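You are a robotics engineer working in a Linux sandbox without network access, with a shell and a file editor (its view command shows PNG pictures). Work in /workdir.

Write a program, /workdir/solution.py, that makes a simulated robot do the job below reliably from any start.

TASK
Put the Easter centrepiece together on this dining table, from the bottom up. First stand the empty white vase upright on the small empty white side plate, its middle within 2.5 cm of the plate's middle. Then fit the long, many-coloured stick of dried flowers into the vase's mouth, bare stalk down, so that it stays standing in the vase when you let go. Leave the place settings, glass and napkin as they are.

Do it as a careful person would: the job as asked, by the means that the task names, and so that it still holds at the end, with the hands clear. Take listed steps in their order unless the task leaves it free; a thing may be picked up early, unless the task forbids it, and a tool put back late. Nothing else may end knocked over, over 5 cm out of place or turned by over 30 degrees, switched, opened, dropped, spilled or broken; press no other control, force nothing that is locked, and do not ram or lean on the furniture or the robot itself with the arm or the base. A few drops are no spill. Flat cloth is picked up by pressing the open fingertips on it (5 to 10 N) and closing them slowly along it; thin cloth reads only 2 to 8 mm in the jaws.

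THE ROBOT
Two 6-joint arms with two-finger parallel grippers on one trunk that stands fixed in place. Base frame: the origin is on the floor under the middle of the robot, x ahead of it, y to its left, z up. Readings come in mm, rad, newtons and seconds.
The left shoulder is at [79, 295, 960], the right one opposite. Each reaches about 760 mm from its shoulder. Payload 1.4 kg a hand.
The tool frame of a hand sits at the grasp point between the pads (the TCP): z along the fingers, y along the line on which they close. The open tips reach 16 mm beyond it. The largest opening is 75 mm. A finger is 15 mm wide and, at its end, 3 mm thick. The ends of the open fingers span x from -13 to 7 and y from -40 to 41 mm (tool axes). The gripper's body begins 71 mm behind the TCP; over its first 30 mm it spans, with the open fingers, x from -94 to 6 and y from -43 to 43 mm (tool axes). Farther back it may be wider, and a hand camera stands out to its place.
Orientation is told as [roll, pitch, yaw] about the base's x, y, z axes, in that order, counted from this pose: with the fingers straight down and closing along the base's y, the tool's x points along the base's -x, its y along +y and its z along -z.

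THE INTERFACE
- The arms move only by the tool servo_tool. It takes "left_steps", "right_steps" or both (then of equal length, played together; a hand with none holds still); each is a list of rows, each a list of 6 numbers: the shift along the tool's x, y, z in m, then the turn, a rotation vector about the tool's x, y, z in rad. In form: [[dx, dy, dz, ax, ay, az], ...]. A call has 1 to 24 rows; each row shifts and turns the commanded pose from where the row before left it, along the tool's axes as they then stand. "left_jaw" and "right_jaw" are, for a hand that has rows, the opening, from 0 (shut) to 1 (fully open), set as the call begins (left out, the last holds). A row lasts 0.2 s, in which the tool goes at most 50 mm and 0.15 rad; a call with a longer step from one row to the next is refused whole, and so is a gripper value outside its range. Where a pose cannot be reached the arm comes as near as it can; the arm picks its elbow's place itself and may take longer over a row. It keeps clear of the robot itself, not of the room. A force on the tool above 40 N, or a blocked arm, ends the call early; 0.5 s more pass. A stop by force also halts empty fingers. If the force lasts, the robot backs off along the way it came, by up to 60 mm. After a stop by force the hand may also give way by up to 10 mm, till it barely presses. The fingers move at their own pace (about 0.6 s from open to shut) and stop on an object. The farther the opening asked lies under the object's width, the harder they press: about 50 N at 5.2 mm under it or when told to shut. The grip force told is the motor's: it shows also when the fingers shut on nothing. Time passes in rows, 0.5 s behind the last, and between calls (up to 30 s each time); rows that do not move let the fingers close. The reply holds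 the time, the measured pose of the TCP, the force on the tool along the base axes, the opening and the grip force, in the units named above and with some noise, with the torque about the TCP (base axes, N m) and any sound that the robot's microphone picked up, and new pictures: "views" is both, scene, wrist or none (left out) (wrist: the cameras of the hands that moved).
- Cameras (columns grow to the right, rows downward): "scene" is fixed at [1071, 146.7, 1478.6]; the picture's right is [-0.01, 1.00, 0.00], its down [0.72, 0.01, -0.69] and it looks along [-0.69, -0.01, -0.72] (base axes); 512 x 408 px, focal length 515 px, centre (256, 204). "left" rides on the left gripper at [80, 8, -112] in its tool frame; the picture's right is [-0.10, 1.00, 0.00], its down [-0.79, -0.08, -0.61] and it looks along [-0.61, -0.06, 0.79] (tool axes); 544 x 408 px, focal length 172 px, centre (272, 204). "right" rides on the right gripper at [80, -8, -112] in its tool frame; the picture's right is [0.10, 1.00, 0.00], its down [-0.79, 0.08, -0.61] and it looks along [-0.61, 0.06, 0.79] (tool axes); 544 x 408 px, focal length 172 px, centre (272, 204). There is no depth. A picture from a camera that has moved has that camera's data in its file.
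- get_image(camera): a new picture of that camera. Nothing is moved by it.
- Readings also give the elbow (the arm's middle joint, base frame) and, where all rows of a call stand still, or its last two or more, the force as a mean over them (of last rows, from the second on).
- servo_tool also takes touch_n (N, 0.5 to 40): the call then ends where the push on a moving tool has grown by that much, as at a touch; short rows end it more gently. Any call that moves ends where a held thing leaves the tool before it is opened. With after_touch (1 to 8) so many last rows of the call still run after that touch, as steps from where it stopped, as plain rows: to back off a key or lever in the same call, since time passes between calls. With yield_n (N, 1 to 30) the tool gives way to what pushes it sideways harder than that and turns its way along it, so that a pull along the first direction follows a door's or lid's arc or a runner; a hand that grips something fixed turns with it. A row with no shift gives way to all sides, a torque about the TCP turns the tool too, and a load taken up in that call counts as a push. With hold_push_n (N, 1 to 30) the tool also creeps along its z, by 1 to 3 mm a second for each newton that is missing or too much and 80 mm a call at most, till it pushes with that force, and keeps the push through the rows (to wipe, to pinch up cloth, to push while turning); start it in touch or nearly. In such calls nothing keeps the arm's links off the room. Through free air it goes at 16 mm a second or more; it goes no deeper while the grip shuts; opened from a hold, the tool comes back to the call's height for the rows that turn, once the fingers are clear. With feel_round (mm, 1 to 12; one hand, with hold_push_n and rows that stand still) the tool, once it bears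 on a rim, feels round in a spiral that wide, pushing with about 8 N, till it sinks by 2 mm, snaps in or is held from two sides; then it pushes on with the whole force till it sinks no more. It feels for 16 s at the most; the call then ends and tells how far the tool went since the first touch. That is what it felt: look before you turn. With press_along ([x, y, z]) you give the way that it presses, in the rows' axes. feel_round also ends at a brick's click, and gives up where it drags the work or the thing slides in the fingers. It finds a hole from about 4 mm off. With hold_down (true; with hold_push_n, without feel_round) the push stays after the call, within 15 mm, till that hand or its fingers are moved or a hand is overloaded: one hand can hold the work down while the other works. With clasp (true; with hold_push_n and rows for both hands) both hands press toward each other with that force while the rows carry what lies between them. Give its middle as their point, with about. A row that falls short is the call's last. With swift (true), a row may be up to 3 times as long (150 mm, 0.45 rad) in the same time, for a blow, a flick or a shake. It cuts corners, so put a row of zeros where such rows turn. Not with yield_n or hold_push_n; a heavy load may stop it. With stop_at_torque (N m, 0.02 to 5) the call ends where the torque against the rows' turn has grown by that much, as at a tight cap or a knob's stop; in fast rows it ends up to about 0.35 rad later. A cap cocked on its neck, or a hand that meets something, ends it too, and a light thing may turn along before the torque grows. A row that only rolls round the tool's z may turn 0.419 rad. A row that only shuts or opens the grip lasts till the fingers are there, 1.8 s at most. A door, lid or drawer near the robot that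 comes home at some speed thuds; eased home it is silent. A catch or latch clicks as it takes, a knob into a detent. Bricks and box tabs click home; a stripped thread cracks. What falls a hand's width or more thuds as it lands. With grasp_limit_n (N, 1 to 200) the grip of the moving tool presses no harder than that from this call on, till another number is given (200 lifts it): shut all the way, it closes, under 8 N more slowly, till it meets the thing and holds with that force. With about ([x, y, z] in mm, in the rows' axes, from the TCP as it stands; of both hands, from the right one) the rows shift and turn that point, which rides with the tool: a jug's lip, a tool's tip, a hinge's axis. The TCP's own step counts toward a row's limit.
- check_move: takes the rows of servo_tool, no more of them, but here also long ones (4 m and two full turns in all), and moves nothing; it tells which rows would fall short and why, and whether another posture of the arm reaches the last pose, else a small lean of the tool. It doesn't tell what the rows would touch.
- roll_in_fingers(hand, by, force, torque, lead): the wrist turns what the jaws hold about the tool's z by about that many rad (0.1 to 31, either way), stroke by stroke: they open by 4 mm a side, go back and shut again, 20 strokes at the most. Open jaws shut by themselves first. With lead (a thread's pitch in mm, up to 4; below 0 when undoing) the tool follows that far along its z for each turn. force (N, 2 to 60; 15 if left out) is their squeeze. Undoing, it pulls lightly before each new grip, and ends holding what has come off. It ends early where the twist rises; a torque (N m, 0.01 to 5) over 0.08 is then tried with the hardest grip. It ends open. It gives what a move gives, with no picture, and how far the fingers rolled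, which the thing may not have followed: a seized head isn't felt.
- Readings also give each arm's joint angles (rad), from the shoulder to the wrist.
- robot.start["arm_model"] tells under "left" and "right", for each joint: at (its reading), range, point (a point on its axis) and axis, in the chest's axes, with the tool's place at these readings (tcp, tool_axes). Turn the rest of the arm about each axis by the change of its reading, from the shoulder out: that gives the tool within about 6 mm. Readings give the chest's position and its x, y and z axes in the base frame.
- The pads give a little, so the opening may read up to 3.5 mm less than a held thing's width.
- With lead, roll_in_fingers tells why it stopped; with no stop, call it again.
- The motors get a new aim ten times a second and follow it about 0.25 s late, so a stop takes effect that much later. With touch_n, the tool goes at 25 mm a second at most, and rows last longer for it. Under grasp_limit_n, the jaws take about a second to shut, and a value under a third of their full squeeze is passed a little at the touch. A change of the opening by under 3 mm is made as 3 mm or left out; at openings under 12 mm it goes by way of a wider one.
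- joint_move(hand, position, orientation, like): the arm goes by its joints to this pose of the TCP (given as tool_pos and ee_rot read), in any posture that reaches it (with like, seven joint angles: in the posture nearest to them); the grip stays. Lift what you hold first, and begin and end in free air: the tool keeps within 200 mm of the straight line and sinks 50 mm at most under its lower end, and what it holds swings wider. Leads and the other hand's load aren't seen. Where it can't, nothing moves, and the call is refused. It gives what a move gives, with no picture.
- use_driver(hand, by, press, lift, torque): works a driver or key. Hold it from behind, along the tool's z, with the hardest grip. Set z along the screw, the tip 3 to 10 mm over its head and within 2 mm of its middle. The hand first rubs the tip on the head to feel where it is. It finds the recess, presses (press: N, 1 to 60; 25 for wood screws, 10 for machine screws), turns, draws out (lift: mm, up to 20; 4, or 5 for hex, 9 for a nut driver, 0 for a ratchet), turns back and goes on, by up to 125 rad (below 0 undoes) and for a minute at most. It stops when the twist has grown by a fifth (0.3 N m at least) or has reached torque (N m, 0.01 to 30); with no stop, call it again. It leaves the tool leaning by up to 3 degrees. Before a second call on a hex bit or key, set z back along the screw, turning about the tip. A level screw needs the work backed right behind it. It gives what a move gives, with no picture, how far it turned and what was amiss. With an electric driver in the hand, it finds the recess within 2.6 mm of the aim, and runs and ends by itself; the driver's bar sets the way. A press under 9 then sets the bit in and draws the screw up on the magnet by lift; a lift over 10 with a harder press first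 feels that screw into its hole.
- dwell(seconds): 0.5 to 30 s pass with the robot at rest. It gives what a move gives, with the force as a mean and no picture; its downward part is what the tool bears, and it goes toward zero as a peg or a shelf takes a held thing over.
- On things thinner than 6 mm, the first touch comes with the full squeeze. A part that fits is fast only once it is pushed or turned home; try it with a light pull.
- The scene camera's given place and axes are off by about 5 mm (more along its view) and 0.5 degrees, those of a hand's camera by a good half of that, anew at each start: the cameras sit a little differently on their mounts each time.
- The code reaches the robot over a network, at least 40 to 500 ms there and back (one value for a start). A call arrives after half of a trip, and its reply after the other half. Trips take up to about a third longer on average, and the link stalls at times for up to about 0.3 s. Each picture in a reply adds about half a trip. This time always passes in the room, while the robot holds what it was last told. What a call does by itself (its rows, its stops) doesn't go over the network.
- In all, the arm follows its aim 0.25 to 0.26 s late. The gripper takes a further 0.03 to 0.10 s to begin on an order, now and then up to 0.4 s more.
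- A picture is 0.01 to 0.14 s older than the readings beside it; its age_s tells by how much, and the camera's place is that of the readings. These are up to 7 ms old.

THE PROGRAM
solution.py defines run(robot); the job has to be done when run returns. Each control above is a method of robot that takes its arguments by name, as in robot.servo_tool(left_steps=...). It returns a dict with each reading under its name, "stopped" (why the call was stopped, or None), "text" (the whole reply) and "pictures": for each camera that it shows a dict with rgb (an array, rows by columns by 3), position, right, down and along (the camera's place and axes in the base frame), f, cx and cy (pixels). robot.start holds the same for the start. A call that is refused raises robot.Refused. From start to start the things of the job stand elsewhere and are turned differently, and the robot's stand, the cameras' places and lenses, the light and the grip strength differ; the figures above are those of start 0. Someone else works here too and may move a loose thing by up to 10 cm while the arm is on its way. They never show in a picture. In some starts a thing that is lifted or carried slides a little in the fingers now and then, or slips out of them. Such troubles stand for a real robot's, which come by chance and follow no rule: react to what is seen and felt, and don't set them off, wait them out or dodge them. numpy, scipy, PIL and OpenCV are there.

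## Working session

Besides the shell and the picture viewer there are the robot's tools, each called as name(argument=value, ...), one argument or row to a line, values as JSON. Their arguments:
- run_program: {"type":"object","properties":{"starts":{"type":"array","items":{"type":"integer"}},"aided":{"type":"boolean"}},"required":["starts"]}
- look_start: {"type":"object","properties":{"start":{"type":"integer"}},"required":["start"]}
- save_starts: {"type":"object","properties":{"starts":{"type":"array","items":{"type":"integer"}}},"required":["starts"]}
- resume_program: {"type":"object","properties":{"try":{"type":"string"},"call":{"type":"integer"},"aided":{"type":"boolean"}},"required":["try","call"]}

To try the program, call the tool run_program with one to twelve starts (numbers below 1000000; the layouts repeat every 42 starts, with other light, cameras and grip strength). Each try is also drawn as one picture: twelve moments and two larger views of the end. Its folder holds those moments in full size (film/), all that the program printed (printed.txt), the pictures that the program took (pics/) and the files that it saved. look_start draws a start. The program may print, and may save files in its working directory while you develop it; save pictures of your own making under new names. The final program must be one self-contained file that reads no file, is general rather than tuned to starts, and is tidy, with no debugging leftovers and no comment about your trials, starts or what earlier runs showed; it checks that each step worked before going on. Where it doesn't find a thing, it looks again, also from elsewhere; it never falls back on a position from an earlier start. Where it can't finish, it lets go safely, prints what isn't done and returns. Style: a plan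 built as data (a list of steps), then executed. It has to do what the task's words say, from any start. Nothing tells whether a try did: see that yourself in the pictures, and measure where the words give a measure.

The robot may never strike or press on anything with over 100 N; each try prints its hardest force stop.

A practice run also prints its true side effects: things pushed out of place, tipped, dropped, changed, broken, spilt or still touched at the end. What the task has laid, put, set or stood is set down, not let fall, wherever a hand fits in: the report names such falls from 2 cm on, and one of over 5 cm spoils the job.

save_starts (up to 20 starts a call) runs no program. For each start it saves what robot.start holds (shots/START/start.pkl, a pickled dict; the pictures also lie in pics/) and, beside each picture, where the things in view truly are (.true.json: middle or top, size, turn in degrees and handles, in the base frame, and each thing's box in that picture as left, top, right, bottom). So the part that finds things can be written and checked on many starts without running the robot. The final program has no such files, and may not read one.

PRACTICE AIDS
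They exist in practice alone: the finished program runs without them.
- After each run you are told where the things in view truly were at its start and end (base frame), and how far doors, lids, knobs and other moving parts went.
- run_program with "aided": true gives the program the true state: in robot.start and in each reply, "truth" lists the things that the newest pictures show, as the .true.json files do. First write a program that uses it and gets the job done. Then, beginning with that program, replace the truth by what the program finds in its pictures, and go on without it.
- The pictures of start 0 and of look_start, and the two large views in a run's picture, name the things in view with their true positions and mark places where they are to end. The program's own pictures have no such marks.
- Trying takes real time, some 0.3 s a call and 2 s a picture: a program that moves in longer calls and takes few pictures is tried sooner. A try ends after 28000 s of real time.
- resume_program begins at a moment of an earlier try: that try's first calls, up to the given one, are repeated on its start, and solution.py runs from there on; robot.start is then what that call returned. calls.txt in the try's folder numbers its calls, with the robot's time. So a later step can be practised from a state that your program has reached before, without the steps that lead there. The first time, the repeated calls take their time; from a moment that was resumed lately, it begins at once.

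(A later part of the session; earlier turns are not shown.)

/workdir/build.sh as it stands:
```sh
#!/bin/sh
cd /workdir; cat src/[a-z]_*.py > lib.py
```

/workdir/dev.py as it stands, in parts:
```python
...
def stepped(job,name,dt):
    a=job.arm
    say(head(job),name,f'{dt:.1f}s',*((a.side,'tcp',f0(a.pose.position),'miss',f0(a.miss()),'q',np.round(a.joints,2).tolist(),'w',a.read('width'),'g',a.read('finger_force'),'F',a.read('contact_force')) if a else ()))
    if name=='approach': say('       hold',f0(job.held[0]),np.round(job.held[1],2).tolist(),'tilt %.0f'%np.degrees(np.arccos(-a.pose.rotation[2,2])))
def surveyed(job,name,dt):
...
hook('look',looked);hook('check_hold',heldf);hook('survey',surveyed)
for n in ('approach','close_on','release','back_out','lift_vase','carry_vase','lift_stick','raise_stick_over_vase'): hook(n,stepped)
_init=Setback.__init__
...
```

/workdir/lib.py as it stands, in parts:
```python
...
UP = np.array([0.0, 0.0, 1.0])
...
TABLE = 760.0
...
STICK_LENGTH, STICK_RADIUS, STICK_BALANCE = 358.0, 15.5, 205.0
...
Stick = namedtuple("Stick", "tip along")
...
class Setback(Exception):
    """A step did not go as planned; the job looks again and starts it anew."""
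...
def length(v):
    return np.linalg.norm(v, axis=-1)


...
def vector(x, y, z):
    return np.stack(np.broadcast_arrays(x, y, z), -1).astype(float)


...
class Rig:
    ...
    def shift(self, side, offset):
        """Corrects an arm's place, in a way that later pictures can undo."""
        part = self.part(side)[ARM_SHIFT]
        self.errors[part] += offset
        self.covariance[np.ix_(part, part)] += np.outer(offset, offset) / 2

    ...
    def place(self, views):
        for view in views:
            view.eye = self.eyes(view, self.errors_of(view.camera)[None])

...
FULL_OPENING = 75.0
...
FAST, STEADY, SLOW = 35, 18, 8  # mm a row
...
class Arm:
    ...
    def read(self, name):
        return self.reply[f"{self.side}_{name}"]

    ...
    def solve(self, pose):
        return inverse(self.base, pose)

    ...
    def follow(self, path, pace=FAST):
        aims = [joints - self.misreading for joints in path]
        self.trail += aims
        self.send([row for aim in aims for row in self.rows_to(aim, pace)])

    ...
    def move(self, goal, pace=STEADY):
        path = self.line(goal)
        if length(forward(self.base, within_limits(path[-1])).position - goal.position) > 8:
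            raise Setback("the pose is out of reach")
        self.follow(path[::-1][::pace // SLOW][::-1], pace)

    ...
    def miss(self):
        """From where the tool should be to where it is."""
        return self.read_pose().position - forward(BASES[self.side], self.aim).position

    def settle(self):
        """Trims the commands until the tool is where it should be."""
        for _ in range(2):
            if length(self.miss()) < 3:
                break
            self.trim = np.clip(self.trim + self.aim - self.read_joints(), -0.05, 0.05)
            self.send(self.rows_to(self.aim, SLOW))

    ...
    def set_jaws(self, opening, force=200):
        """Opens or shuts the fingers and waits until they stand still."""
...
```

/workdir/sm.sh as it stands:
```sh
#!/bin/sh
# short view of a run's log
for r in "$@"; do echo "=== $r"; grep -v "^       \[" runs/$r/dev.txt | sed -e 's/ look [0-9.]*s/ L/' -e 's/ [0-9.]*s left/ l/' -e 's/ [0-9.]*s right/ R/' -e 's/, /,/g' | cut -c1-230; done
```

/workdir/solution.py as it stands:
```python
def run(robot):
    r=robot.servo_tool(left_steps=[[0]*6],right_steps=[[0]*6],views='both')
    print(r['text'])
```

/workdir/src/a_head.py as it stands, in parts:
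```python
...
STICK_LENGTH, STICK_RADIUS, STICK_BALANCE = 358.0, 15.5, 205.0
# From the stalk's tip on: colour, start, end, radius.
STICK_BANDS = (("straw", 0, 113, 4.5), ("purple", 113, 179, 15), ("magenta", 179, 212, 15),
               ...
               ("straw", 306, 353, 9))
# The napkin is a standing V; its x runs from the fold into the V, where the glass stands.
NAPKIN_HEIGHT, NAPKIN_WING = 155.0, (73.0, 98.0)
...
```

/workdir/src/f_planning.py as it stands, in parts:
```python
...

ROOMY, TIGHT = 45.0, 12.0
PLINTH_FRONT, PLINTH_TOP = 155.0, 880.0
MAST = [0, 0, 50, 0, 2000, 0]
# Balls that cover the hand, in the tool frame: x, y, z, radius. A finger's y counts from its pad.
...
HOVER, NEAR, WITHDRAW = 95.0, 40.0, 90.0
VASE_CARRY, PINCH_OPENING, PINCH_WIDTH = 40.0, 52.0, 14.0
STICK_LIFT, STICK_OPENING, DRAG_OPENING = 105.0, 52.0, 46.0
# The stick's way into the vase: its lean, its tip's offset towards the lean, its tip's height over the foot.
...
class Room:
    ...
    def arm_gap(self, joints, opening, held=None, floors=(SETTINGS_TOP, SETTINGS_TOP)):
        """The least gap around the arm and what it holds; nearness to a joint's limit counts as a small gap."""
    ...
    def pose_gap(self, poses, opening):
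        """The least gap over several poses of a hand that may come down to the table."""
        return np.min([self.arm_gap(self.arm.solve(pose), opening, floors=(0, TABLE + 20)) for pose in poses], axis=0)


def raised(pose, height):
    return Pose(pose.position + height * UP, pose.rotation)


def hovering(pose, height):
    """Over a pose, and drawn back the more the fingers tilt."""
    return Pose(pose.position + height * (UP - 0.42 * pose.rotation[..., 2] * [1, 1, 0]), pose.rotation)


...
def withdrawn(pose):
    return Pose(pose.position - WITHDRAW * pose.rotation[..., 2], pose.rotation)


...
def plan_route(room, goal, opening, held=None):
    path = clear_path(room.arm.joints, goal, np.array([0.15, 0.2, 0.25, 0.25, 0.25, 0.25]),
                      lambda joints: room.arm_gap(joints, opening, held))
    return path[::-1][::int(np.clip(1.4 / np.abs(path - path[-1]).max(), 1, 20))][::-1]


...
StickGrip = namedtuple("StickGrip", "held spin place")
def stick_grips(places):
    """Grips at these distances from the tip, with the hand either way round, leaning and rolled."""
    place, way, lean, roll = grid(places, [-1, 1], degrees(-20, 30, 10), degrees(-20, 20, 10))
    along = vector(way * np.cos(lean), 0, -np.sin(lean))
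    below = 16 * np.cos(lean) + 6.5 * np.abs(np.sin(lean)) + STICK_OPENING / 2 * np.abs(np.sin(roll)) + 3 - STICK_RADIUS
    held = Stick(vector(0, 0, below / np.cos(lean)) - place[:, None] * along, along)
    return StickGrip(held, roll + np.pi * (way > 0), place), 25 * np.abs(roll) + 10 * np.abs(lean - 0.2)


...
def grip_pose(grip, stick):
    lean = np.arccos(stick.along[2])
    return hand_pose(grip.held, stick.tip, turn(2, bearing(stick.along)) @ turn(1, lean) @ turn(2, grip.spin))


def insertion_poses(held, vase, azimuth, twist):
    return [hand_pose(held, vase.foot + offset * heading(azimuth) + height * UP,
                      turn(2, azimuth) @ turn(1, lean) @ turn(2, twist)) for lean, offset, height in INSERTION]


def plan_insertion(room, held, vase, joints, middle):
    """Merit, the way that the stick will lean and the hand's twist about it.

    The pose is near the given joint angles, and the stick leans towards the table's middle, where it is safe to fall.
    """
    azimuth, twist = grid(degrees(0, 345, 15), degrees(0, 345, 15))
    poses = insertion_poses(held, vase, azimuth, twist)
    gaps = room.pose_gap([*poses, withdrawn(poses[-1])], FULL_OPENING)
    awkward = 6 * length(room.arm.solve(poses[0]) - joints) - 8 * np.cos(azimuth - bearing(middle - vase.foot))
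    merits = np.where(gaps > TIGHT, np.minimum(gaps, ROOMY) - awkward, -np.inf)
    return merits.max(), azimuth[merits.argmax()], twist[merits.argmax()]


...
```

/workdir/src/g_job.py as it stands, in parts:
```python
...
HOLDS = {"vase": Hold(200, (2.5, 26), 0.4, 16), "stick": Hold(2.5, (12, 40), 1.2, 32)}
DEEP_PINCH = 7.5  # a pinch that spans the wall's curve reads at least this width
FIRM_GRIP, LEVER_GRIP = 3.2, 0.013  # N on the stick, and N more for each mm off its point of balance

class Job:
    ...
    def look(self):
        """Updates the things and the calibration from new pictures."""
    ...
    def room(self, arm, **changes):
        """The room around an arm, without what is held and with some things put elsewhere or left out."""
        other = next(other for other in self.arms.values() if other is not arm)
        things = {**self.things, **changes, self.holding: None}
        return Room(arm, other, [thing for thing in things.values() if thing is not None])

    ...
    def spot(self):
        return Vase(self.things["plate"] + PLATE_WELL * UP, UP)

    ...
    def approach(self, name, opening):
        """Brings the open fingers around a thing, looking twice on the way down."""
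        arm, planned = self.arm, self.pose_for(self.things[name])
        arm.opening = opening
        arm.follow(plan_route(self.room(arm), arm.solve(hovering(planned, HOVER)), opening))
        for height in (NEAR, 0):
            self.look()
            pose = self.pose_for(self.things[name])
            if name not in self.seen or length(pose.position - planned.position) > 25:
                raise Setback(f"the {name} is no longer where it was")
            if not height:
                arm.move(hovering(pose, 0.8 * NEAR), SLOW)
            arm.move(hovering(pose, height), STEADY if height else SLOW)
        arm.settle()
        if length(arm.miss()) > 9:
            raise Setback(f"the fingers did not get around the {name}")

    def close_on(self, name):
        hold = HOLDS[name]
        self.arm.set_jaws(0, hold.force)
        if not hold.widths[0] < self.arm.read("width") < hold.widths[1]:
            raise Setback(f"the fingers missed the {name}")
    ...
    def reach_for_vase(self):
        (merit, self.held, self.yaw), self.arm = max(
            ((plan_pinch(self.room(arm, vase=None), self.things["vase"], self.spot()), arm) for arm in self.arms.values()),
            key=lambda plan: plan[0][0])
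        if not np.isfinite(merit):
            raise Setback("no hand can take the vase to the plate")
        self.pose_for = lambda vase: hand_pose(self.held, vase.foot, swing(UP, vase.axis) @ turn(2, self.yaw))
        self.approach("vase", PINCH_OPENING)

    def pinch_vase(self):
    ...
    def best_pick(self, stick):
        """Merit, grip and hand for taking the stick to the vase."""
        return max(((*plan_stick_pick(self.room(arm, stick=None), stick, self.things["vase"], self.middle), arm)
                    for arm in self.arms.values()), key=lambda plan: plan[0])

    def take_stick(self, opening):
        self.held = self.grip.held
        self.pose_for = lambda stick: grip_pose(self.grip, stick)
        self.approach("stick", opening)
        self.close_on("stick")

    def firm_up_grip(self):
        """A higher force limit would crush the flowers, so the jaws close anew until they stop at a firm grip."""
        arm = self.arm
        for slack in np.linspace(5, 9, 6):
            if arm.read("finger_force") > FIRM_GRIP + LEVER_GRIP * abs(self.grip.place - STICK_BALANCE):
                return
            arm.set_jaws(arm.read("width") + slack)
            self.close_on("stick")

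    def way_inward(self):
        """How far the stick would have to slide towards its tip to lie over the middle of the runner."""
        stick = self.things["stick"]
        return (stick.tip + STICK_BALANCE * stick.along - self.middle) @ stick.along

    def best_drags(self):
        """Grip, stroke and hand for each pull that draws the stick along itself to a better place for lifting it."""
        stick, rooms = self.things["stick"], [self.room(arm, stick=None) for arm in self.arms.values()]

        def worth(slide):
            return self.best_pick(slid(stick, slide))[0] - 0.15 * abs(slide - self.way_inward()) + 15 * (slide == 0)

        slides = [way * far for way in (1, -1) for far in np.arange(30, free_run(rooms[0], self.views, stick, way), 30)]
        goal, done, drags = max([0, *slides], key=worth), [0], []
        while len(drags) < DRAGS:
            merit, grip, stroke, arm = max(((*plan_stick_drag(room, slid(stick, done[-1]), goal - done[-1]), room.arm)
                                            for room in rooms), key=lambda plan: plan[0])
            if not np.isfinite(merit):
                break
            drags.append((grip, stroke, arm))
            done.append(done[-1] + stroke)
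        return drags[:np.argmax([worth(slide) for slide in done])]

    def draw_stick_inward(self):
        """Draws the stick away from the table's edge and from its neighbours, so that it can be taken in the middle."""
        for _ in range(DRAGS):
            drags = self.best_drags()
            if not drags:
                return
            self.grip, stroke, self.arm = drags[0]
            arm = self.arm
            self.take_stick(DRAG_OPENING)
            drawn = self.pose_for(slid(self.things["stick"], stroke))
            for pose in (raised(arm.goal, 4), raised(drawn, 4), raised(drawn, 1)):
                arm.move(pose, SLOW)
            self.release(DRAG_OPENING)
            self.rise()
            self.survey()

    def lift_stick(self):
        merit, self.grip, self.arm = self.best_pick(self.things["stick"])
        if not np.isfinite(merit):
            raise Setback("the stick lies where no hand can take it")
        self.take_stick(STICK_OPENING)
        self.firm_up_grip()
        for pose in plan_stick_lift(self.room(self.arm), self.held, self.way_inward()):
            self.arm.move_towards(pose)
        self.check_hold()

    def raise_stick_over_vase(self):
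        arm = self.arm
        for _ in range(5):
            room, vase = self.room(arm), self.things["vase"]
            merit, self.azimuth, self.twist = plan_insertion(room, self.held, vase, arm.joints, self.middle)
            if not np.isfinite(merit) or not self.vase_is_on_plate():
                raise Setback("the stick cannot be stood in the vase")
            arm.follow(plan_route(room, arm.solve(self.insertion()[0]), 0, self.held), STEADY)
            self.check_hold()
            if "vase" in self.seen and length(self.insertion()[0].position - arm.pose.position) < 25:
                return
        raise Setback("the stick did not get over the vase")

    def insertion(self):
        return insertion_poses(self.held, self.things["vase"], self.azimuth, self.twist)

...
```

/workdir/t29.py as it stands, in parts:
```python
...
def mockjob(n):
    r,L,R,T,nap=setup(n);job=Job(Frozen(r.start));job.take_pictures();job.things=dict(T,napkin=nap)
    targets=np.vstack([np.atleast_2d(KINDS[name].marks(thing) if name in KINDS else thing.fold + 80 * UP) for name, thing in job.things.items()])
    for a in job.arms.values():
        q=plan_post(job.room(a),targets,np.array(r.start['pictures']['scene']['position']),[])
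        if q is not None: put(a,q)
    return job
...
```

```bash
cd /workdir && python3 - <<'E'
p='src/a_head.py';s=open(p).read()
a=s.index('# From the stalk');b=s.index('# The napkin is')
s=s[:a]+'''# From the stalk's tip on: colour, start, end, radius within the petals' tips.
STICK_BANDS = (("straw", 0, 113, 4.5), ("purple", 113, 179, 11.7), ("magenta", 179, 212, 11.7),
               ("leaf", 212, 242, 11), ("straw", 242, 274, 11), ("purple", 274, 306, 10.3),
               ("straw", 306, 353, 7.5))
'''+s[b:]
open(p,'w').write(s)
E
sh build.sh; (python3 t39.py 020_start9;python3 t39.py 017_start30 ) > v/a.txt & (python3 t39.py 020_start3; python3 t39.py 020_start0;python3 t39.py 017_start6) > v/b.txt; wait; cat v/a.txt v/b.txt | sed 's/old \[[^]]*\]//' | cut -c1-130
```

```text
38 low tip 1.3 tcp [422.19 -68.58 781.82]  F [-2.6, 3.9, 3.4] 0.1 stick err [ 3.58 -0.5 ] tilt 22 [ 0.53 -0.05 -0.56  2.8  -1.75 -
57 low tip 1.7 tcp [547.78  67.16 786.03]  F [0.3, 0.5, 1.0] 0.0 stick err [ 1.91 -2.18] tilt 23 [ 0.79  0.14 -0.17  2.69 -1.99 -2
77 low tip 4.1 tcp [534.56  54.01 788.6 ]  F [-2.4, 1.4, 5.1] 0.1 stick err [ 0.85 -1.21] tilt 24 [ 1.02  0.4  -0.37  2.84 -2.07 -
97 low tip 2.4 tcp [638.09 153.69 787.92]  F [-12.4, 3.7, 7.0] 0.4 stick err [1.06 0.27] tilt 29 [ 1.21  0.32 -0.78  2.66 -1.83 -2
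117 low tip 0.3 tcp [637.12 150.17 787.06]  F [-10.7, 2.1, 8.9] 0.8 stick err [-0.34  0.79] tilt 29 [ 1.33  0.33 -0.78  2.68 -1.71
151 low tip -1.2 tcp [616.5  138.39 780.36]  F [3.0, -4.3, 8.4] 2.1 stick err [-1.39 -0.6 ] tilt 15 [ 1.43  0.33 -1.11  2.49 -1.55
40 low tip 2.6 tcp [413.59 -65.34 787.31]  F [-2.7, 4.4, 1.0] 0.0 stick err [-3.47 -0.51] tilt 28 [-0.6   0.5  -0.85 -5.02 -0.18 -
37 low tip 5.8 tcp [502.3   87.41 789.65]  F [-2.5, 0.0, 1.1] 0.1 stick err [-0.11 -6.31] tilt 28 [-0.17  0.48 -0.34 -1.76 -0.3   
55 low tip 5.3 tcp [502.51  92.57 789.41]  F [-4.5, 1.6, 1.7] 0.1 stick err [-1.28 -7.36] tilt 23 [ 0.14  0.69 -0.03 -2.25 -0.24  
73 low tip 4.4 tcp [580.36 174.33 789.75]  F [-8.9, 1.8, 2.5] 0.0 stick err [-2.29 -5.83] tilt 29 [ 0.24  0.54 -0.16 -2.54 -0.12  
93 low tip 1.6 tcp [616.16 204.05 783.94]  F [-10.8, -0.1, 6.3] 0.3 stick err [-2.04 -6.98] tilt 31 [ 0.36  0.54 -0.2  -2.32  0.03
119 low tip 3.1 tcp [604.25 224.17 785.35]  F [-8.6, 0.7, 3.8] 0.3 stick err [-2.84 -8.41] tilt 22 [ 0.21  0.59 -0.26 -2.46  0.09 
37 low tip 1.6 tcp [430.08  88.03 779.41]  F [-0.2, -0.1, 1.8] 0.0 stick err [-4.29  1.72] tilt 20 [-0.12 -0.02 -0.02  0.8  -0.17 
57 low tip -0.2 tcp [519.27 174.39 776.49]  F [-0.1, 0.5, 1.9] 0.0 stick err [-4.11  1.07] tilt 10 [-0.09  0.09  0.11  0.32 -0.34 
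12 low tip 3.0 tcp [411.36  48.22 784.3 ]  F [-1.9, -0.5, 8.5] 0.0 stick err [-2.12 -7.61] tilt 21 [ 0.13 -0.45  2.81  5.58 -0.51 
38 low tip 0.5 tcp [458.27  39.5  785.17]  F [-2.2, 1.7, 1.4] 0.1 stick err [-2.32 -7.71] tilt 35 [-0.8  -1.13 -1.15 10.83 -1.32  
103 low tip -0.6 tcp [433.88  40.46 776.94]  F [-4.4, 4.1, 1.3] 0.1 stick err [-2.47 -9.7 ] tilt 19 [-0.41 -1.33 -0.56 10.68 -1.03
128 low tip 1.7 tcp [449.98  67.87 787.45]  F [-5.7, -3.6, 2.1] 0.0 stick err [ 0.58 -7.86] tilt 27 [-0.31 -0.1  -0.38  0.19  0.85
```

```bash
cd /workdir && python3 - <<'E'
p='src/f_planning.py';s=open(p).read()
s=s.replace('STICK_LIFT, STICK_OPENING, DRAG_OPENING = 105.0, 52.0, 46.0','STICK_LIFT, STICK_OPENING, TIP_CLEARANCE = 105.0, 48.0, 4.0')
s=s.replace('DRAG_OPENING','STICK_OPENING')
s=s.replace('''    below = 16 * np.cos(lean) + 6.5 * np.abs(np.sin(lean)) + STICK_OPENING / 2 * np.abs(np.sin(roll)) + 3 - STICK_RADIUS
    held = Stick(vector(0, 0, below / np.cos(lean)) - place[:, None] * along, along)
    return StickGrip(held, roll + np.pi * (way > 0), place), 25 * np.abs(roll) + 10 * np.abs(lean - 0.2)
''','''    corner = np.maximum(7 * way * np.sin(lean), -3 * way * np.sin(lean)) + (STICK_OPENING / 2 + 2) * np.abs(np.sin(roll))
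    depth = FINGERTIP + (corner + TIP_CLEARANCE - STICK_RADIUS) / (np.cos(lean) * np.cos(roll))
    held = Stick(vector(0, 0, depth) - place[:, None] * along, along)
    return StickGrip(held, roll + np.pi * (way > 0), place), 15 * np.abs(roll) + 100 * roll ** 2 + 10 * np.abs(lean - 0.2)
''')
s=s.replace('''ROOMY, TIGHT = 45.0, 12.0
''','''ROOMY, TIGHT = 45.0, 12.0
FINGERTIP = 16.0
''')
s=s.replace('''def plan_insertion(room''','''def insertion_gap(room, poses):
    return room.pose_gap([*poses, withdrawn(poses[-1])], FULL_OPENING)


def plan_insertion(room''')
s=s.replace('''    gaps = room.pose_gap([*poses, withdrawn(poses[-1])], FULL_OPENING)
    awkward''','''    gaps = insertion_gap(room, poses)
    awkward''')
open(p,'w').write(s)

p='src/g_job.py';s=open(p).read()
s=s.replace('''        """Brings the open fingers around a thing, looking twice on the way down."""
        arm, planned = self.arm, self.pose_for(self.things[name])
        arm.opening = opening
        arm.follow(plan_route(self.room(arm), arm.solve(hovering(planned, HOVER)), opening))
        for height in (NEAR, 0):
            self.look()
            pose = self.pose_for(self.things[name])
            if name not in self.seen or length(pose.position - planned.position) > 25:
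                raise Setback(f"the {name} is no longer where it was")
            if not height:
                arm.move(hovering(pose, 0.8 * NEAR), SLOW)
            arm.move(hovering(pose, height), STEADY if height else SLOW)
        arm.settle()
        if length(arm.miss()) > 9:
            raise Setback(f"the fingers did not get around the {name}")

    def close_on(self, name):
        hold = HOLDS[name]
        self.arm.set_jaws(0, hold.force)
''','''        """Brings the open fingers close over a thing, looking twice on the way down; gives the pose for taking it."""
        arm, planned = self.arm, self.pose_for(self.things[name])
        arm.opening = opening
        arm.follow(plan_route(self.room(arm), arm.solve(hovering(planned, HOVER)), opening))
        for height, pace in ((NEAR, STEADY), (0.8 * NEAR, SLOW)):
            self.look()
            pose = self.pose_for(self.things[name])
            if name not in self.seen or length(pose.position - planned.position) > 25:
                raise Setback(f"the {name} is no longer where it was")
            arm.move(hovering(pose, height), pace)
        return pose

    def straddle(self, name, pose):
        self.arm.move(pose, SLOW)
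        self.arm.settle()
        if length(self.arm.miss()) > 9:
            raise Setback(f"the fingers did not get around the {name}")

    def close_on(self, name, force=None):
        hold = HOLDS[name]
        self.arm.set_jaws(0, force or hold.force)
''')
s=s.replace('''        self.approach("vase", PINCH_OPENING)
''','''        self.straddle("vase", self.approach("vase", PINCH_OPENING))
''')
a=s.index('    def take_stick(');b=s.index('    def firm_up_grip')
s=s[:a]+'''    def reach_for_stick(self):
        """The fingertips feel for the table, so that they can close just clear of it."""
        arm, self.held = self.arm, self.grip.held
        self.pose_for = lambda stick: grip_pose(self.grip, stick)
        pose = self.approach("stick", STICK_OPENING)
        arm.move(raised(pose, -2 * TIP_CLEARANCE), SLOW)
        early = arm.pose.position[2] - pose.position[2] + TIP_CLEARANCE
        if early > 11:
            raise Setback("the fingers did not get down to the table")
        self.rig.shift(arm.side, -early * UP)
        self.straddle("stick", pose)

'''+s[b:]
s=s.replace(''' - 0.15 * abs(slide - self.way_inward()) + 15 * (slide == 0)''',''' - 0.15 * abs(slide - self.way_inward())''')
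s=s.replace('''np.argmax([worth(slide) for slide in done])]''','''np.argmax([worth(slide) - 12 * count for count, slide in enumerate(done)])]''')
s=s.replace('''            self.take_stick(DRAG_OPENING)
''','''            self.reach_for_stick()
            self.close_on("stick", LIGHT_GRIP)
''')
s=s.replace('DRAG_OPENING','STICK_OPENING')
s=s.replace('''        self.take_stick(STICK_OPENING)
''','''        self.reach_for_stick()
        self.close_on("stick")
''')
s=s.replace('''FIRM_GRIP, LEVER_GRIP = 3.2, 0.013  # N on the stick, and N more for each mm off its point of balance''','''# N on the stick: for drawing it over the table, for lifting it, and more for each mm off its point of balance.
LIGHT_GRIP, FIRM_GRIP, LEVER_GRIP = 1.5, 3.2, 0.013''')
s=s.replace('''            if "vase" in self.seen and length(self.insertion()[0].position - arm.pose.position) < 25:
                return
''','''            poses = self.insertion()
            if ("vase" in self.seen and length(poses[0].position - arm.pose.position) < 25
                    and insertion_gap(self.room(arm), poses) > TIGHT / 2):
                return
''')
open(p,'w').write(s)
E
sed -i "s/for n in ('approach','close_on',/for n in ('straddle','close_on',/; s/if name=='approach'/if name=='straddle'/" dev.py
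sh build.sh; python3 t36.py 0 3 6 9; python3 - <<'E'
from t29 import *
job=mockjob(0);job.things['vase']=job.spot();job.middle=np.array([600,100,760.])
m,g,a=job.best_pick(job.things['stick']);r=job.room(a,stick=None)
m,az,tw=plan_insertion(r,g.held,job.things['vase'],a.joints,job.middle)
print(insertion_gap(r,insertion_poses(g.held,job.things['vase'],az,tw)))
E
```

```text
0 1.1s | drag 135 l s 124 along [0.94, 0.0, 0.34] spin 200 | drag 75 l s 124 along [0.94, 0.0, -0.34] spin 180 | pick l 72 s 205 along [-0.98, 0.0, -0.17] spin 0 inward -7 lift [-7, -7, -7, -7] az 30 q [-0.42  0.71  1.28  1.09  0.16 -1.95] -> [-0.35  0.3   1.55 -0.07 -0.97  0.03]
3 1.4s | drag 45 l s 124 along [0.94, 0.0, 0.34] spin 200 | drag 90 l s 160 along [0.98, 0.0, 0.17] spin 200 | drag 75 l s 140 along [0.98, 0.0, -0.17] spin 200 | pick l 60 s 205 along [-0.98, 0.0, -0.17] spin 0 inward 1 lift [1, 1, 1, -7] az 30 q [-0.36  1.09  0.58  1.39  0.16 -2.  ] -> [-0.71  0.52  1.02  0.48  0.63  0.38]
6 1.3s | drag 45 l s 124 along [0.94, 0.0, -0.34] spin 180 | drag 120 l s 124 along [0.87, 0.0, -0.5] spin 170 | drag 60 l s 140 along [0.87, 0.0, -0.5] spin 190 | pick l 73 s 205 along [0.87, 0.0, -0.5] spin 180 inward 17 lift [17, 17, 17, 17] az 30 q [-0.48  1.02  0.72  0.93  0.23  0.42] -> [-1.13  0.47  1.    1.43  0.82 -1.82]
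9 1.0s | pick l 22 s 289 along [-0.94, 0.0, -0.34] spin 10 inward 226 lift [26, 52, 57, 57] az 90 q [-0.88  0.91  0.98  1.11  0.36 -1.47] -> [-0.61  0.49  0.79  0.59  0.27  0.29]Traceback (most recent call last):
  File "<stdin>", line 5, in <module>
  File "/workdir/lib.py", line 1074, in insertion_gap
    return room.pose_gap([*poses, withdrawn(poses[-1])], FULL_OPENING)
           ~~~~~~~~~~~~~^^^^^^^^^^^^^^^^^^^^^^^^^^^^^^^^^^^^^^^^^^^^^^
  File "/workdir/lib.py", line 904, in pose_gap
    return np.min([self.arm_gap(self.arm.solve(pose), opening, floors=(0, TABLE + 20)) for pose in poses], axis=0)
                   ~~~~~~~~~~~~^^^^^^^^^^^^^^^^^^^^^^^^^^^^^^^^^^^^^^^^^^^^^^^^^^^^^^^
  File "/workdir/lib.py", line 899, in arm_gap
    gap[gap > -ROOMY] = np.min(gaps, axis=0)
    ~~~^^^^^^^^^^^^^^
TypeError: 'numpy.float64' object does not support item assignment
```

```bash
cd /workdir && python3 - <<'E'
p='src/f_planning.py';s=open(p).read()
s=s.replace('''np.min([self.arm_gap(self.arm.solve(pose), opening, floors=(0, TABLE + 20)) for pose in poses], axis=0)''','''self.arm_gap(np.array([self.arm.solve(pose) for pose in poses]), opening, floors=(0, TABLE + 20)).min(0)''')
open(p,'w').write(s)
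E
sh build.sh; python3 t36.py 0 9; cp dev.py solution.py
```

```text
0 0.7s | drag 135 l s 124 along [0.94, 0.0, 0.34] spin 200 | drag 75 l s 124 along [0.94, 0.0, -0.34] spin 180 | pick l 72 s 205 along [-0.98, 0.0, -0.17] spin 0 inward -7 lift [-7, -7, -7, -7] az 30 q [-0.42  0.71  1.28  1.09  0.16 -1.95] -> [-0.35  0.3   1.55 -0.07 -0.97  0.03]
9 0.6s | pick l 22 s 289 along [-0.94, 0.0, -0.34] spin 10 inward 226 lift [26, 52, 57, 57] az 90 q [-0.88  0.91  0.98  1.11  0.36 -1.47] -> [-0.61  0.49  0.79  0.59  0.27  0.29]
```

run_program(
  starts=[9,6,1,30],
  aided=true,
)

```text
start 9: the program ran to its end; ended at 153 s after 62 calls; force stops 0; side effects: none; picture: runs/022_start9/film.png
truly, at the start (base frame, mm): vase middle [724.0, 187.0, 820.0], turned 48.0 degrees; side plate middle [559.0, -64.0, 768.0], turned 135.0 degrees; dried flower palm middle [500.0, 12.0, 775.0], turned -135.0 degrees; vase top [724.0, 187.0, 766.0], turned 48.0 degrees; soup spoon middle [277.0, 223.0, 766.0], turned -42.0 degrees; tall glass middle [423.0, 76.0, 828.0], turned 135.0 degrees; folded daffodil napkin middle [444.0, 45.0, 837.0], turned -133.0 degrees; soup plate middle [452.0, 322.0, 784.0], turned 126.0 degrees; boiled egg half middle [466.0, 309.0, 777.0], turned 39.0 degrees; glass charger plate middle [453.0, 325.0, 770.0], turned -154.0 degrees; sausage slice middle [457.0, 353.0, 773.0], turned 135.0 degrees
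truly, at the end (base frame, mm): vase middle [562.0, -65.0, 824.0], turned 28.0 degrees; side plate middle [559.0, -64.0, 768.0], turned 135.0 degrees; dried flower palm middle [565.0, -15.0, 930.0], turned 91.0 degrees; vase top [562.0, -65.0, 770.0], turned 28.0 degrees; boiled egg half middle [466.0, 309.0, 777.0], turned 39.0 degrees; soup plate middle [452.0, 322.0, 784.0], turned 126.0 degrees; glass charger plate middle [453.0, 325.0, 770.0], turned -154.0 degrees; sausage slice middle [457.0, 353.0, 773.0], turned 135.0 degrees; tall glass middle [423.0, 76.0, 828.0], turned 135.0 degrees; folded daffodil napkin middle [444.0, 45.0, 837.0], turned -133.0 degrees; soup spoon middle [277.0, 223.0, 766.0], turned -42.0 degrees; fork middle [561.0, 498.0, 766.0], turned -48.0 degrees; fork middle [753.0, -262.0, 766.0], turned 137.0 degrees

start 6: the program ran to its end; ended at 405 s after 126 calls; force stops 0; side effects: none; picture: runs/022_start6/film.png
truly, at the start (base frame, mm): vase middle [726.0, 18.0, 820.0], turned -8.0 degrees; side plate middle [350.0, -40.0, 768.0], turned 90.0 degrees; dried flower palm middle [362.0, 55.0, 775.0], turned -180.0 degrees; tall glass middle [352.0, 155.0, 828.0], turned 90.0 degrees; folded daffodil napkin middle [346.0, 117.0, 837.0], turned -178.0 degrees; soup spoon middle [353.0, 362.0, 766.0], turned -87.0 degrees; fork middle [348.0, -317.0, 766.0], turned 92.0 degrees; boiled egg half middle [548.0, 289.0, 777.0], turned -6.0 degrees; soup plate middle [547.0, 308.0, 784.0], turned 81.0 degrees; soup plate middle [552.0, -270.0, 784.0], turned -115.0 degrees; glass charger plate middle [550.0, -270.0, 770.0], turned 73.0 degrees; boiled egg half middle [549.0, -291.0, 777.0], turned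 -2.0 degrees; glass charger plate middle [550.0, 310.0, 770.0], turned 161.0 degrees; sausage slice middle [572.0, -252.0, 773.0], turned 90.0 degrees; sausage slice middle [573.0, 327.0, 773.0], turned 90.0 degrees
truly, at the end (base frame, mm): vase middle [790.0, 34.0, 820.0], turned -9.0 degrees; side plate middle [350.0, -40.0, 768.0], turned 90.0 degrees; dried flower palm middle [362.0, 55.0, 775.0], turned -180.0 degrees; vase top [790.0, 34.0, 766.0], turned -9.0 degrees; fork middle [348.0, -317.0, 766.0], turned 92.0 degrees; soup plate middle [547.0, 308.0, 784.0], turned 81.0 degrees; boiled egg half middle [548.0, 289.0, 777.0], turned -6.0 degrees; glass charger plate middle [550.0, 310.0, 770.0], turned 161.0 degrees; sausage slice middle [573.0, 327.0, 773.0], turned 90.0 degrees; boiled egg half middle [549.0, -291.0, 777.0], turned -2.0 degrees; soup plate middle [552.0, -270.0, 784.0], turned -115.0 degrees; glass charger plate middle [550.0, -270.0, 770.0], turned 73.0 degrees; sausage slice middle [572.0, -252.0, 773.0], turned 90.0 degrees; soup spoon middle [353.0, 362.0, 766.0], turned -87.0 degrees; tall glass middle [352.0, 155.0, 828.0], turned 90.0 degrees; folded daffodil napkin middle [346.0, 117.0, 837.0], turned -178.0 degrees
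Setback: the vase is no longer where it was
Setback: the pose is out of reach
Setback: the pose is out of reach
Setback: the pose is out of reach
Setback: the pose is out of reach
Setback: the pose is out of reach
Setback: the pose is out of reach
Setback: the pose is out of reach
Setback: the pose is out of reach
Setback: the pose is out of reach
Setback: the pose is out of reach
Setback: the pose is out of reach
Setback: the pose is out of reach
Setback: the pose is out of reach
Setback: the pose is out of reach
Setback: the pose is out of reach
Not done: stand the vase on the side plate
Not done: stand the flower stick in the vase

start 1: the program ran to its end; ended at 251 s after 103 calls; force stops 0; side effects: none; picture: runs/022_start1/film.png
truly, at the start (base frame, mm): vase middle [643.0, 187.0, 820.0], turned 124.0 degrees; side plate middle [488.0, -64.0, 768.0], turned 135.0 degrees; dried flower palm middle [429.0, 12.0, 775.0], turned -135.0 degrees; tall glass middle [352.0, 76.0, 828.0], turned 135.0 degrees; folded daffodil napkin middle [374.0, 45.0, 837.0], turned -133.0 degrees; boiled egg half middle [395.0, 309.0, 777.0], turned 39.0 degrees; soup plate middle [382.0, 322.0, 784.0], turned 126.0 degrees; soup spoon middle [206.0, 223.0, 766.0], turned -42.0 degrees; glass charger plate middle [382.0, 325.0, 770.0], turned -154.0 degrees; sausage slice middle [386.0, 353.0, 773.0], turned 135.0 degrees; fork middle [490.0, 498.0, 766.0], turned -48.0 degrees
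truly, at the end (base frame, mm): vase middle [491.0, -66.0, 824.0], turned 105.0 degrees; side plate middle [488.0, -64.0, 768.0], turned 135.0 degrees; dried flower palm middle [526.0, -29.0, 929.0], turned 44.0 degrees; vase top [491.0, -66.0, 770.0], turned 105.0 degrees; boiled egg half middle [395.0, 309.0, 777.0], turned 39.0 degrees; soup plate middle [382.0, 322.0, 784.0], turned 126.0 degrees; glass charger plate middle [382.0, 325.0, 770.0], turned -154.0 degrees; sausage slice middle [386.0, 353.0, 773.0], turned 135.0 degrees; tall glass middle [352.0, 76.0, 828.0], turned 135.0 degrees; folded daffodil napkin middle [374.0, 45.0, 837.0], turned -133.0 degrees; fork middle [490.0, 498.0, 766.0], turned -48.0 degrees; fork middle [682.0, -262.0, 766.0], turned 137.0 degrees

start 30: the program ran to its end; ended at 173 s after 64 calls; force stops 0; side effects: none; picture: runs/022_start30/film.png
truly, at the start (base frame, mm): vase middle [781.0, 228.0, 820.0], turned -137.0 degrees; side plate middle [559.0, -64.0, 768.0], turned 135.0 degrees; dried flower palm middle [500.0, 12.0, 775.0], turned -135.0 degrees; soup spoon middle [277.0, 223.0, 766.0], turned -42.0 degrees; tall glass middle [423.0, 76.0, 828.0], turned 135.0 degrees; soup plate middle [452.0, 322.0, 784.0], turned 126.0 degrees; boiled egg half middle [466.0, 309.0, 777.0], turned 39.0 degrees; folded daffodil napkin middle [444.0, 45.0, 837.0], turned -133.0 degrees; glass charger plate middle [453.0, 325.0, 770.0], turned -154.0 degrees; sausage slice middle [457.0, 353.0, 773.0], turned 135.0 degrees; fork middle [561.0, 498.0, 766.0], turned -48.0 degrees
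truly, at the end (base frame, mm): vase middle [559.0, -64.0, 824.0], turned -129.0 degrees; side plate middle [559.0, -64.0, 768.0], turned 135.0 degrees; dried flower palm middle [559.0, -10.0, 926.0], turned 92.0 degrees; vase top [559.0, -64.0, 770.0], turned -129.0 degrees; boiled egg half middle [466.0, 309.0, 777.0], turned 39.0 degrees; soup plate middle [452.0, 322.0, 784.0], turned 126.0 degrees; glass charger plate middle [453.0, 325.0, 770.0], turned -154.0 degrees; sausage slice middle [457.0, 353.0, 773.0], turned 135.0 degrees; soup spoon middle [277.0, 223.0, 766.0], turned -42.0 degrees; tall glass middle [423.0, 76.0, 828.0], turned 135.0 degrees; folded daffodil napkin middle [444.0, 45.0, 837.0], turned -133.0 degrees; fork middle [561.0, 498.0, 766.0], turned -48.0 degrees; fork middle [753.0, -262.0, 766.0], turned 137.0 degrees
```

```bash
cd /workdir && ./sm.sh 022_start6 | head -50; for r in 9 1 30; do ./sm.sh 022_start$r | grep -E "straddle|close_on|HELD|===|SETB|release" | cut -c1-190; done
```

```text
=== 022_start6
#1 t=1 L plate 0.87 [358,-49,768] err [8,-9,0] | stick 0.64 [367,44,776] err [5,-11,0] | vase 0.75 [729,9,820] err [3,-9,0] 
#4 t=14 L plate 0.85 [350,-47,768] err [0,-7,0] | stick 0.38 [362,48,776] err [0,-7,0] | vase 0.88 [723,12,820] err [-3,-6,0] 
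#4 t=14 survey [350,75] 93 0.49 [0.31] [346.0,117.0,837.0] [[485,284,949],[339,-303,941]]
#6 t=23 L plate 0.91 [350,-48,768] err [0,-8,0] | stick 0.59 [363,47,776] err [1,-8,0] | vase 0.75 [788,28,820] err [-2,-6,0] 
   SETBACK the vase is no longer where it was
#9 t=28 back_out l tcp [639,13,1037] miss [1,0,-5] q [-0.41,0.78,0.85,0.52,-0.25,-0.13] w 51.9 g 0.1 F [-0.7,-0.1,-2.8]
#10 t=29 L plate 0.90 [351,-48,768] err [1,-8,0] | stick 0.62 [363,47,776] err [1,-8,0] | vase 0.79 [788,28,820] err [-2,-6,0] 
#12 t=38 L plate 0.91 [351,-48,768] err [1,-8,0] | stick 0.62 [362,46,776] err [0,-9,0] | vase 0.76 [788,28,820] err [-2,-6,0] 
#12 t=38 survey [350,75] 93 0.49 [0.31] [346.0,117.0,837.0] [[501,293,943],[340,-305,942]]
#14 t=46 L plate 0.92 [351,-48,768] err [1,-8,0] | stick 0.69 [363,49,776] err [1,-6,0] | vase 0.80 [788,28,820] err [-2,-6,0] 
   SETBACK the pose is out of reach
#15 t=50 back_out l tcp [727,7,973] miss [0,-1,3] q [-0.37,1.07,0.73,0.05,-0.26,-0.07] w 51.9 g 0.0 F [1.1,0.1,1.3]
#16 t=50 L plate 0.91 [351,-48,768] err [1,-8,0] | stick 0.68 [363,49,776] err [1,-6,0] | vase 0.80 [788,28,820] err [-2,-6,0] 
#18 t=59 L plate 0.90 [350,-48,768] err [0,-8,0] | stick 0.61 [361,47,776] err [-1,-8,0] | vase 0.78 [787,28,820] err [-3,-6,0] 
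#18 t=59 survey [350,75] 93 0.49 [0.31] None [[541,276,942],[340,-305,942]]
#20 t=68 L plate 0.91 [350,-49,768] err [0,-9,0] | stick 0.67 [363,49,776] err [1,-6,0] | vase 0.80 [788,29,820] err [-2,-5,0] 
   SETBACK the pose is out of reach
#21 t=71 back_out l tcp [733,7,975] miss [0,-1,2] q [-0.36,1.12,0.61,0.11,-0.26,-0.07] w 51.9 g 0.1 F [-9.5,3.8,-0.4]
#22 t=72 L plate 0.90 [351,-48,768] err [1,-8,0] | stick 0.68 [363,49,776] err [1,-6,0] | vase 0.80 [788,29,820] err [-2,-5,0] 
#25 t=82 L plate 0.90 [351,-48,768] err [1,-8,0] | stick 0.61 [361,47,776] err [-1,-8,0] | vase 0.78 [787,29,820] err [-3,-5,0] 
#25 t=82 survey [350,75] 93 0.49 [0.31] None [[543,279,952],[340,-305,942]]
#27 t=92 L plate 0.91 [351,-48,768] err [1,-8,0] | stick 0.67 [363,49,776] err [1,-6,0] | vase 0.80 [788,29,820] err [-2,-5,0] 
   SETBACK the pose is out of reach
#28 t=95 back_out l tcp [732,6,974] miss [-1,-2,2] q [-0.36,1.13,0.59,0.12,-0.26,-0.07] w 51.9 g 0.1 F [-2.5,0.8,1.5]
#29 t=95 L plate 0.90 [351,-48,768] err [1,-8,0] | stick 0.67 [363,49,776] err [1,-6,0] | vase 0.79 [788,29,820] err [-2,-5,0] 
#32 t=106 L plate 0.91 [351,-47,768] err [1,-7,0] | stick 0.61 [361,47,776] err [-1,-8,0] | vase 0.80 [787,29,820] err [-3,-5,0] 
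#32 t=106 survey [350,75] 93 0.49 [0.31] None [[535,283,946],[340,-305,943]]
#34 t=114 L plate 0.92 [351,-48,768] err [1,-8,0] | stick 0.68 [363,49,776] err [1,-6,0] | vase 0.80 [788,29,820] err [-2,-5,0] 
   SETBACK the pose is out of reach
#35 t=117 back_out l tcp [732,7,976] miss [-1,-1,4] q [-0.35,1.14,0.54,0.16,-0.26,-0.08] w 51.9 g 0.0 F [-8.1,3.6,-0.4]
#36 t=118 L plate 0.92 [351,-48,768] err [1,-8,0] | stick 0.67 [363,49,776] err [1,-6,0] | vase 0.80 [788,29,820] err [-2,-5,0] 
#39 t=129 L plate 0.91 [351,-47,768] err [1,-7,0] | stick 0.62 [361,47,776] err [-1,-8,0] | vase 0.80 [787,29,820] err [-3,-5,0] 
#39 t=129 survey [350,75] 93 0.49 [0.31] [346.0,117.0,837.0] [[492,289,931],[340,-305,943]]
#42 t=139 L plate 0.92 [351,-48,768] err [1,-8,0] | stick 0.67 [363,49,776] err [1,-6,0] | vase 0.80 [788,29,820] err [-2,-5,0] 
   SETBACK the pose is out of reach
#43 t=142 back_out l tcp [732,7,974] miss [-1,-1,2] q [-0.35,1.16,0.49,0.2,-0.25,-0.07] w 51.9 g 0.1 F [-8.7,3.8,-0.5]
#44 t=143 L plate 0.91 [351,-48,768] err [1,-8,0] | stick 0.67 [363,50,776] err [1,-5,0] | vase 0.82 [788,29,820] err [-2,-5,0] 
#47 t=154 L plate 0.92 [351,-47,768] err [1,-7,0] | stick 0.61 [361,48,776] err [-1,-7,0] | vase 0.80 [787,29,820] err [-3,-5,0] 
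#47 t=154 survey [350,75] 93 0.49 [0.31] [346.0,117.0,837.0] [[511,287,948],[340,-304,943]]
#50 t=164 L plate 0.91 [351,-48,768] err [1,-8,0] | stick 0.69 [363,49,776] err [1,-6,0] | vase 0.81 [788,29,820] err [-2,-5,0] 
   SETBACK the pose is out of reach
#51 t=168 back_out l tcp [736,4,977] miss [0,0,6] q [-0.34,1.27,0.22,0.34,-0.25,-0.07] w 51.9 g 0.0 F [-6.1,2.0,-0.2]
#52 t=168 L plate 0.91 [351,-47,768] err [1,-7,0] | stick 0.66 [363,49,776] err [1,-6,0] | vase 0.81 [788,29,820] err [-2,-5,0] 
#55 t=180 L plate 0.92 [351,-46,768] err [1,-6,0] | stick 0.62 [362,47,776] err [0,-8,0] | vase 0.80 [786,29,820] err [-4,-5,0] 
#55 t=180 survey [350,75] 93 0.49 [0.31] [346.0,117.0,837.0] [[496,312,1049],[340,-304,943]]
#57 t=189 L plate 0.90 [350,-47,768] err [0,-7,0] | stick 0.66 [363,50,776] err [1,-5,0] | vase 0.81 [787,30,820] err [-3,-4,0] 
   SETBACK the pose is out of reach
#58 t=192 back_out l tcp [728,7,974] miss [2,-2,3] q [-0.34,1.2,0.45,0.2,-0.25,-0.07] w 51.9 g 0.2 F [-8.3,2.9,-0.8]
#59 t=193 L plate 0.91 [350,-47,768] err [0,-7,0] | stick 0.68 [363,50,776] err [1,-5,0] | vase 0.81 [787,30,820] err [-3,-4,0] 
=== 022_start9
#10 t=32 straddle l tcp [720,137,861] miss [0,-1,0] q [-0.24,1.12,0.86,0.23,-0.06,-0.04] w 52.2 g 0.1 F [-3.1,1.4,0.9]
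#12 t=35 close_on l tcp [723,139,866] miss [2,1,5] q [-0.24,1.11,0.86,0.22,-0.04,-0.04] w 11.5 g 54.0 F [-2.7,0.5,2.0]
       HELD [0.56 0.53 0.35] [ 0.02 -0.02 -0.03] [-4. -1.  7.  2.  2. -5.] depth 18 w 11.5 tilt 2 [714,188,841] err [1,2,-1] 2 [779.0,904.0]
       HELD [0.72 0.44 0.27] [-0.   -0.01  0.01] [-0.  0. -0.  2. -2. -0.] depth 18 w 11.1 tilt 1 [565,-65,858] err [3,2,1] 0 [796.0,917.0]
#27 t=64 release l tcp [550,-107,861] miss [0,-2,-1] q [-0.78,0.94,1.16,0.17,0.32,0.23] w 52.2 g 0.1 F [0.2,0.2,0.9]
#41 t=104 straddle l tcp [421,-66,785] miss [0,0,0] q [-1.02,1.07,1.09,0.9,0.38,-1.33] w 48.1 g 0.0 F [-2.5,4.7,0.1]
#43 t=107 close_on l tcp [421,-66,786] miss [0,0,2] q [-1.02,1.07,1.09,0.9,0.38,-1.33] w 26.3 g 5.1 F [-1.1,0.3,0.3]
       HELD [0.7  0.22 0.46] [ 0.   -0.03 -0.  ] [-0. -0.  1. -4. -0.  0.] s 292 w 26.3 tilt 88 [538,51,873] err [-1,-1,-4] 1 [861.0,893.0]
       HELD [0.27 0.05 0.2 ] [-0.    0.02  0.  ] [-2.  0. -1. -2.  3.  1.] s 290 w 26.3 tilt 11 [560,-29,1097] err [2,-1,0] 96 [917.0,1277.0]
       HELD [0.4  0.14 0.18] [ 0.   -0.01 -0.  ] [0. 0. 0. 0. 1. 1.] s 291 w 26.3 tilt 18 [563,-29,1003] err [1,1,1] 101 [824.0,1180.0]
#57 t=140 release l tcp [556,38,1030] miss [-1,0,0] q [-0.41,0.32,1.97,-0.6,-0.22,0.37] w 75.1 g 0.1 F [0.6,0.4,2.6]
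=== 022_start1
#10 t=33 straddle l tcp [640,139,856] miss [-1,0,0] q [-0.29,0.89,1.17,0.36,0.06,0.07] w 52.0 g 0.0 F [-7.4,3.1,-0.4]
#12 t=36 close_on l tcp [641,141,856] miss [0,2,0] q [-0.29,0.88,1.18,0.35,0.06,0.07] w 11.1 g 51.2 F [0.3,0.6,2.1]
       HELD [0.57 0.47 0.54] [0.02 0.   0.01] [-3. -1.  3. -1. -0. -3.] depth 24 w 11.1 tilt 2 [629,187,845] err [-1,-2,0] 2 [782.0,908.0]
       HELD [0.65 0.49 0.54] [-0.    0.01 -0.  ] [-1. -0. -1.  5. -1.  1.] depth 25 w 11.1 tilt 1 [488,-68,860] err [-2,-2,1] 1 [798.0,920.0]
#26 t=63 release l tcp [472,-108,857] miss [0,-1,1] q [-0.86,0.81,1.31,0.32,0.27,0.29] w 51.9 g 0.1 F [0.0,0.1,1.8]
#38 t=97 straddle l tcp [462,48,782] miss [-2,1,0] q [-0.61,0.9,1.31,0.87,0.34,1.38] w 47.8 g 0.1 F [0.2,-0.8,-0.8]
#40 t=101 close_on l tcp [462,48,782] miss [-2,1,0] q [-0.61,0.9,1.31,0.87,0.34,1.38] w 29.2 g 1.6 F [0.9,-1.0,0.2]
#46 t=112 release l tcp [590,173,779] miss [-1,-1,-3] q [-0.27,1.18,0.79,1.0,0.3,1.02] w 48.3 g 0.1 F [-6.8,1.5,0.4]
#60 t=147 straddle l tcp [573,164,784] miss [-1,0,-2] q [-0.26,0.93,1.25,0.64,0.22,1.04] w 47.9 g 0.2 F [5.3,-2.1,0.0]
#62 t=151 close_on l tcp [573,165,783] miss [-1,1,-2] q [-0.26,0.93,1.26,0.63,0.22,1.04] w 29.2 g 1.1 F [0.4,0.3,-0.5]
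#67 t=159 release l tcp [616,205,787] miss [0,-1,0] q [-0.16,1.08,0.95,0.77,0.18,0.95] w 48.1 g 0.1 F [-1.5,-0.9,1.3]
#81 t=198 straddle l tcp [564,171,782] miss [2,-1,2] q [-0.38,0.98,1.21,0.87,0.16,-1.99] w 47.9 g 0.1 F [-1.9,-0.2,-0.2]
#83 t=202 close_on l tcp [563,171,783] miss [1,-1,3] q [-0.38,0.98,1.21,0.88,0.16,-1.99] w 29.1 g 4.0 F [-1.4,0.3,-0.3]
       HELD [0.53 0.21 0.23] [-0.   -0.01 -0.01] [-1.  0.  9. -2.  3.  2.] s 207 w 29.1 tilt 89 [575,193,872] err [-3,0,-1] 63 [851.0,896.0]
       HELD [0.29 0.1  0.19] [-0.01  0.06  0.  ] [-1.  1.  2.  1.  0. -2.] s 206 w 29.1 tilt 15 [511,-42,1096] err [-1,1,1] 79 [916.0,1274.0]
       HELD [0.31 0.3  0.18] [-0.   -0.02  0.  ] [ 0.  0. -1. -2. -2. -0.] s 206 w 29.1 tilt 17 [511,-43,1001] err [-1,0,0] 75 [823.0,1178.0]
#98 t=238 release l tcp [517,-25,958] miss [0,-1,-3] q [-0.73,0.47,1.68,-0.03,0.55,0.68] w 74.6 g 0.0 F [-1.3,0.4,-0.3]
=== 022_start30
#10 t=34 straddle l tcp [769,185,877] miss [-1,2,-1] q [-0.12,1.33,0.62,-0.11,-0.23,-0.07] w 51.9 g 0.0 F [-11.8,0.7,1.5]
#12 t=37 close_on l tcp [769,186,879] miss [-1,4,1] q [-0.12,1.33,0.62,-0.09,-0.22,-0.06] w 14.7 g 53.4 F [-10.0,0.9,4.0]
       HELD [0.63 0.49 0.26] [ 0.02 -0.07 -0.03] [-4. -0.  4.  2. -6. -5.] depth 5 w 12.3 tilt 3 [766,223,838] err [-4,2,-2] 3 [777.0,903.0]
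       HELD [0.61 0.48 0.24] [ 0.01 -0.01  0.  ] [-2.  0. -2. -0.  3.  5.] depth 7 w 12.3 tilt 1 [555,-62,870] err [-4,-1,2] 1 [807.0,929.0]
#27 t=69 release l tcp [562,-112,874] miss [-1,-1,1] q [-0.84,1.15,0.89,0.04,0.82,0.35] w 52.2 g 0.1 F [1.4,-0.6,1.8]
#42 t=113 straddle l tcp [415,-66,782] miss [-1,1,-3] q [-0.96,1.2,0.93,0.9,0.37,-1.38] w 48.0 g 0.1 F [0.5,-2.5,-0.8]
#44 t=117 close_on l tcp [416,-66,784] miss [0,1,-1] q [-0.96,1.2,0.93,0.91,0.38,-1.38] w 26.1 g 4.6 F [-1.1,0.8,0.5]
       HELD [0.58 0.32 0.41] [ 0.    0.01 -0.01] [-1.  0.  1. -1.  1. -0.] s 292 w 26.1 tilt 90 [533,53,874] err [-5,1,-1] 1 [858.0,892.0]
       HELD [0.73 0.13 0.21] [ 0.   -0.01  0.01] [-1. -0. -6. -6.  1. -1.] s 289 w 26.1 tilt 12 [547,-29,1102] err [-2,-2,3] 96 [920.0,1279.0]
       HELD [0.68 0.13 0.19] [-0.   -0.01 -0.  ] [ 0. -0. -1. -1. -1.  2.] s 289 w 26.1 tilt 18 [550,-28,1003] err [-4,0,2] 97 [824.0,1178.0]
#59 t=159 release l tcp [551,37,1030] miss [0,0,0] q [-0.45,0.42,1.81,-0.45,0.05,0.48] w 74.7 g 0.0 F [1.4,-0.9,2.2]
```

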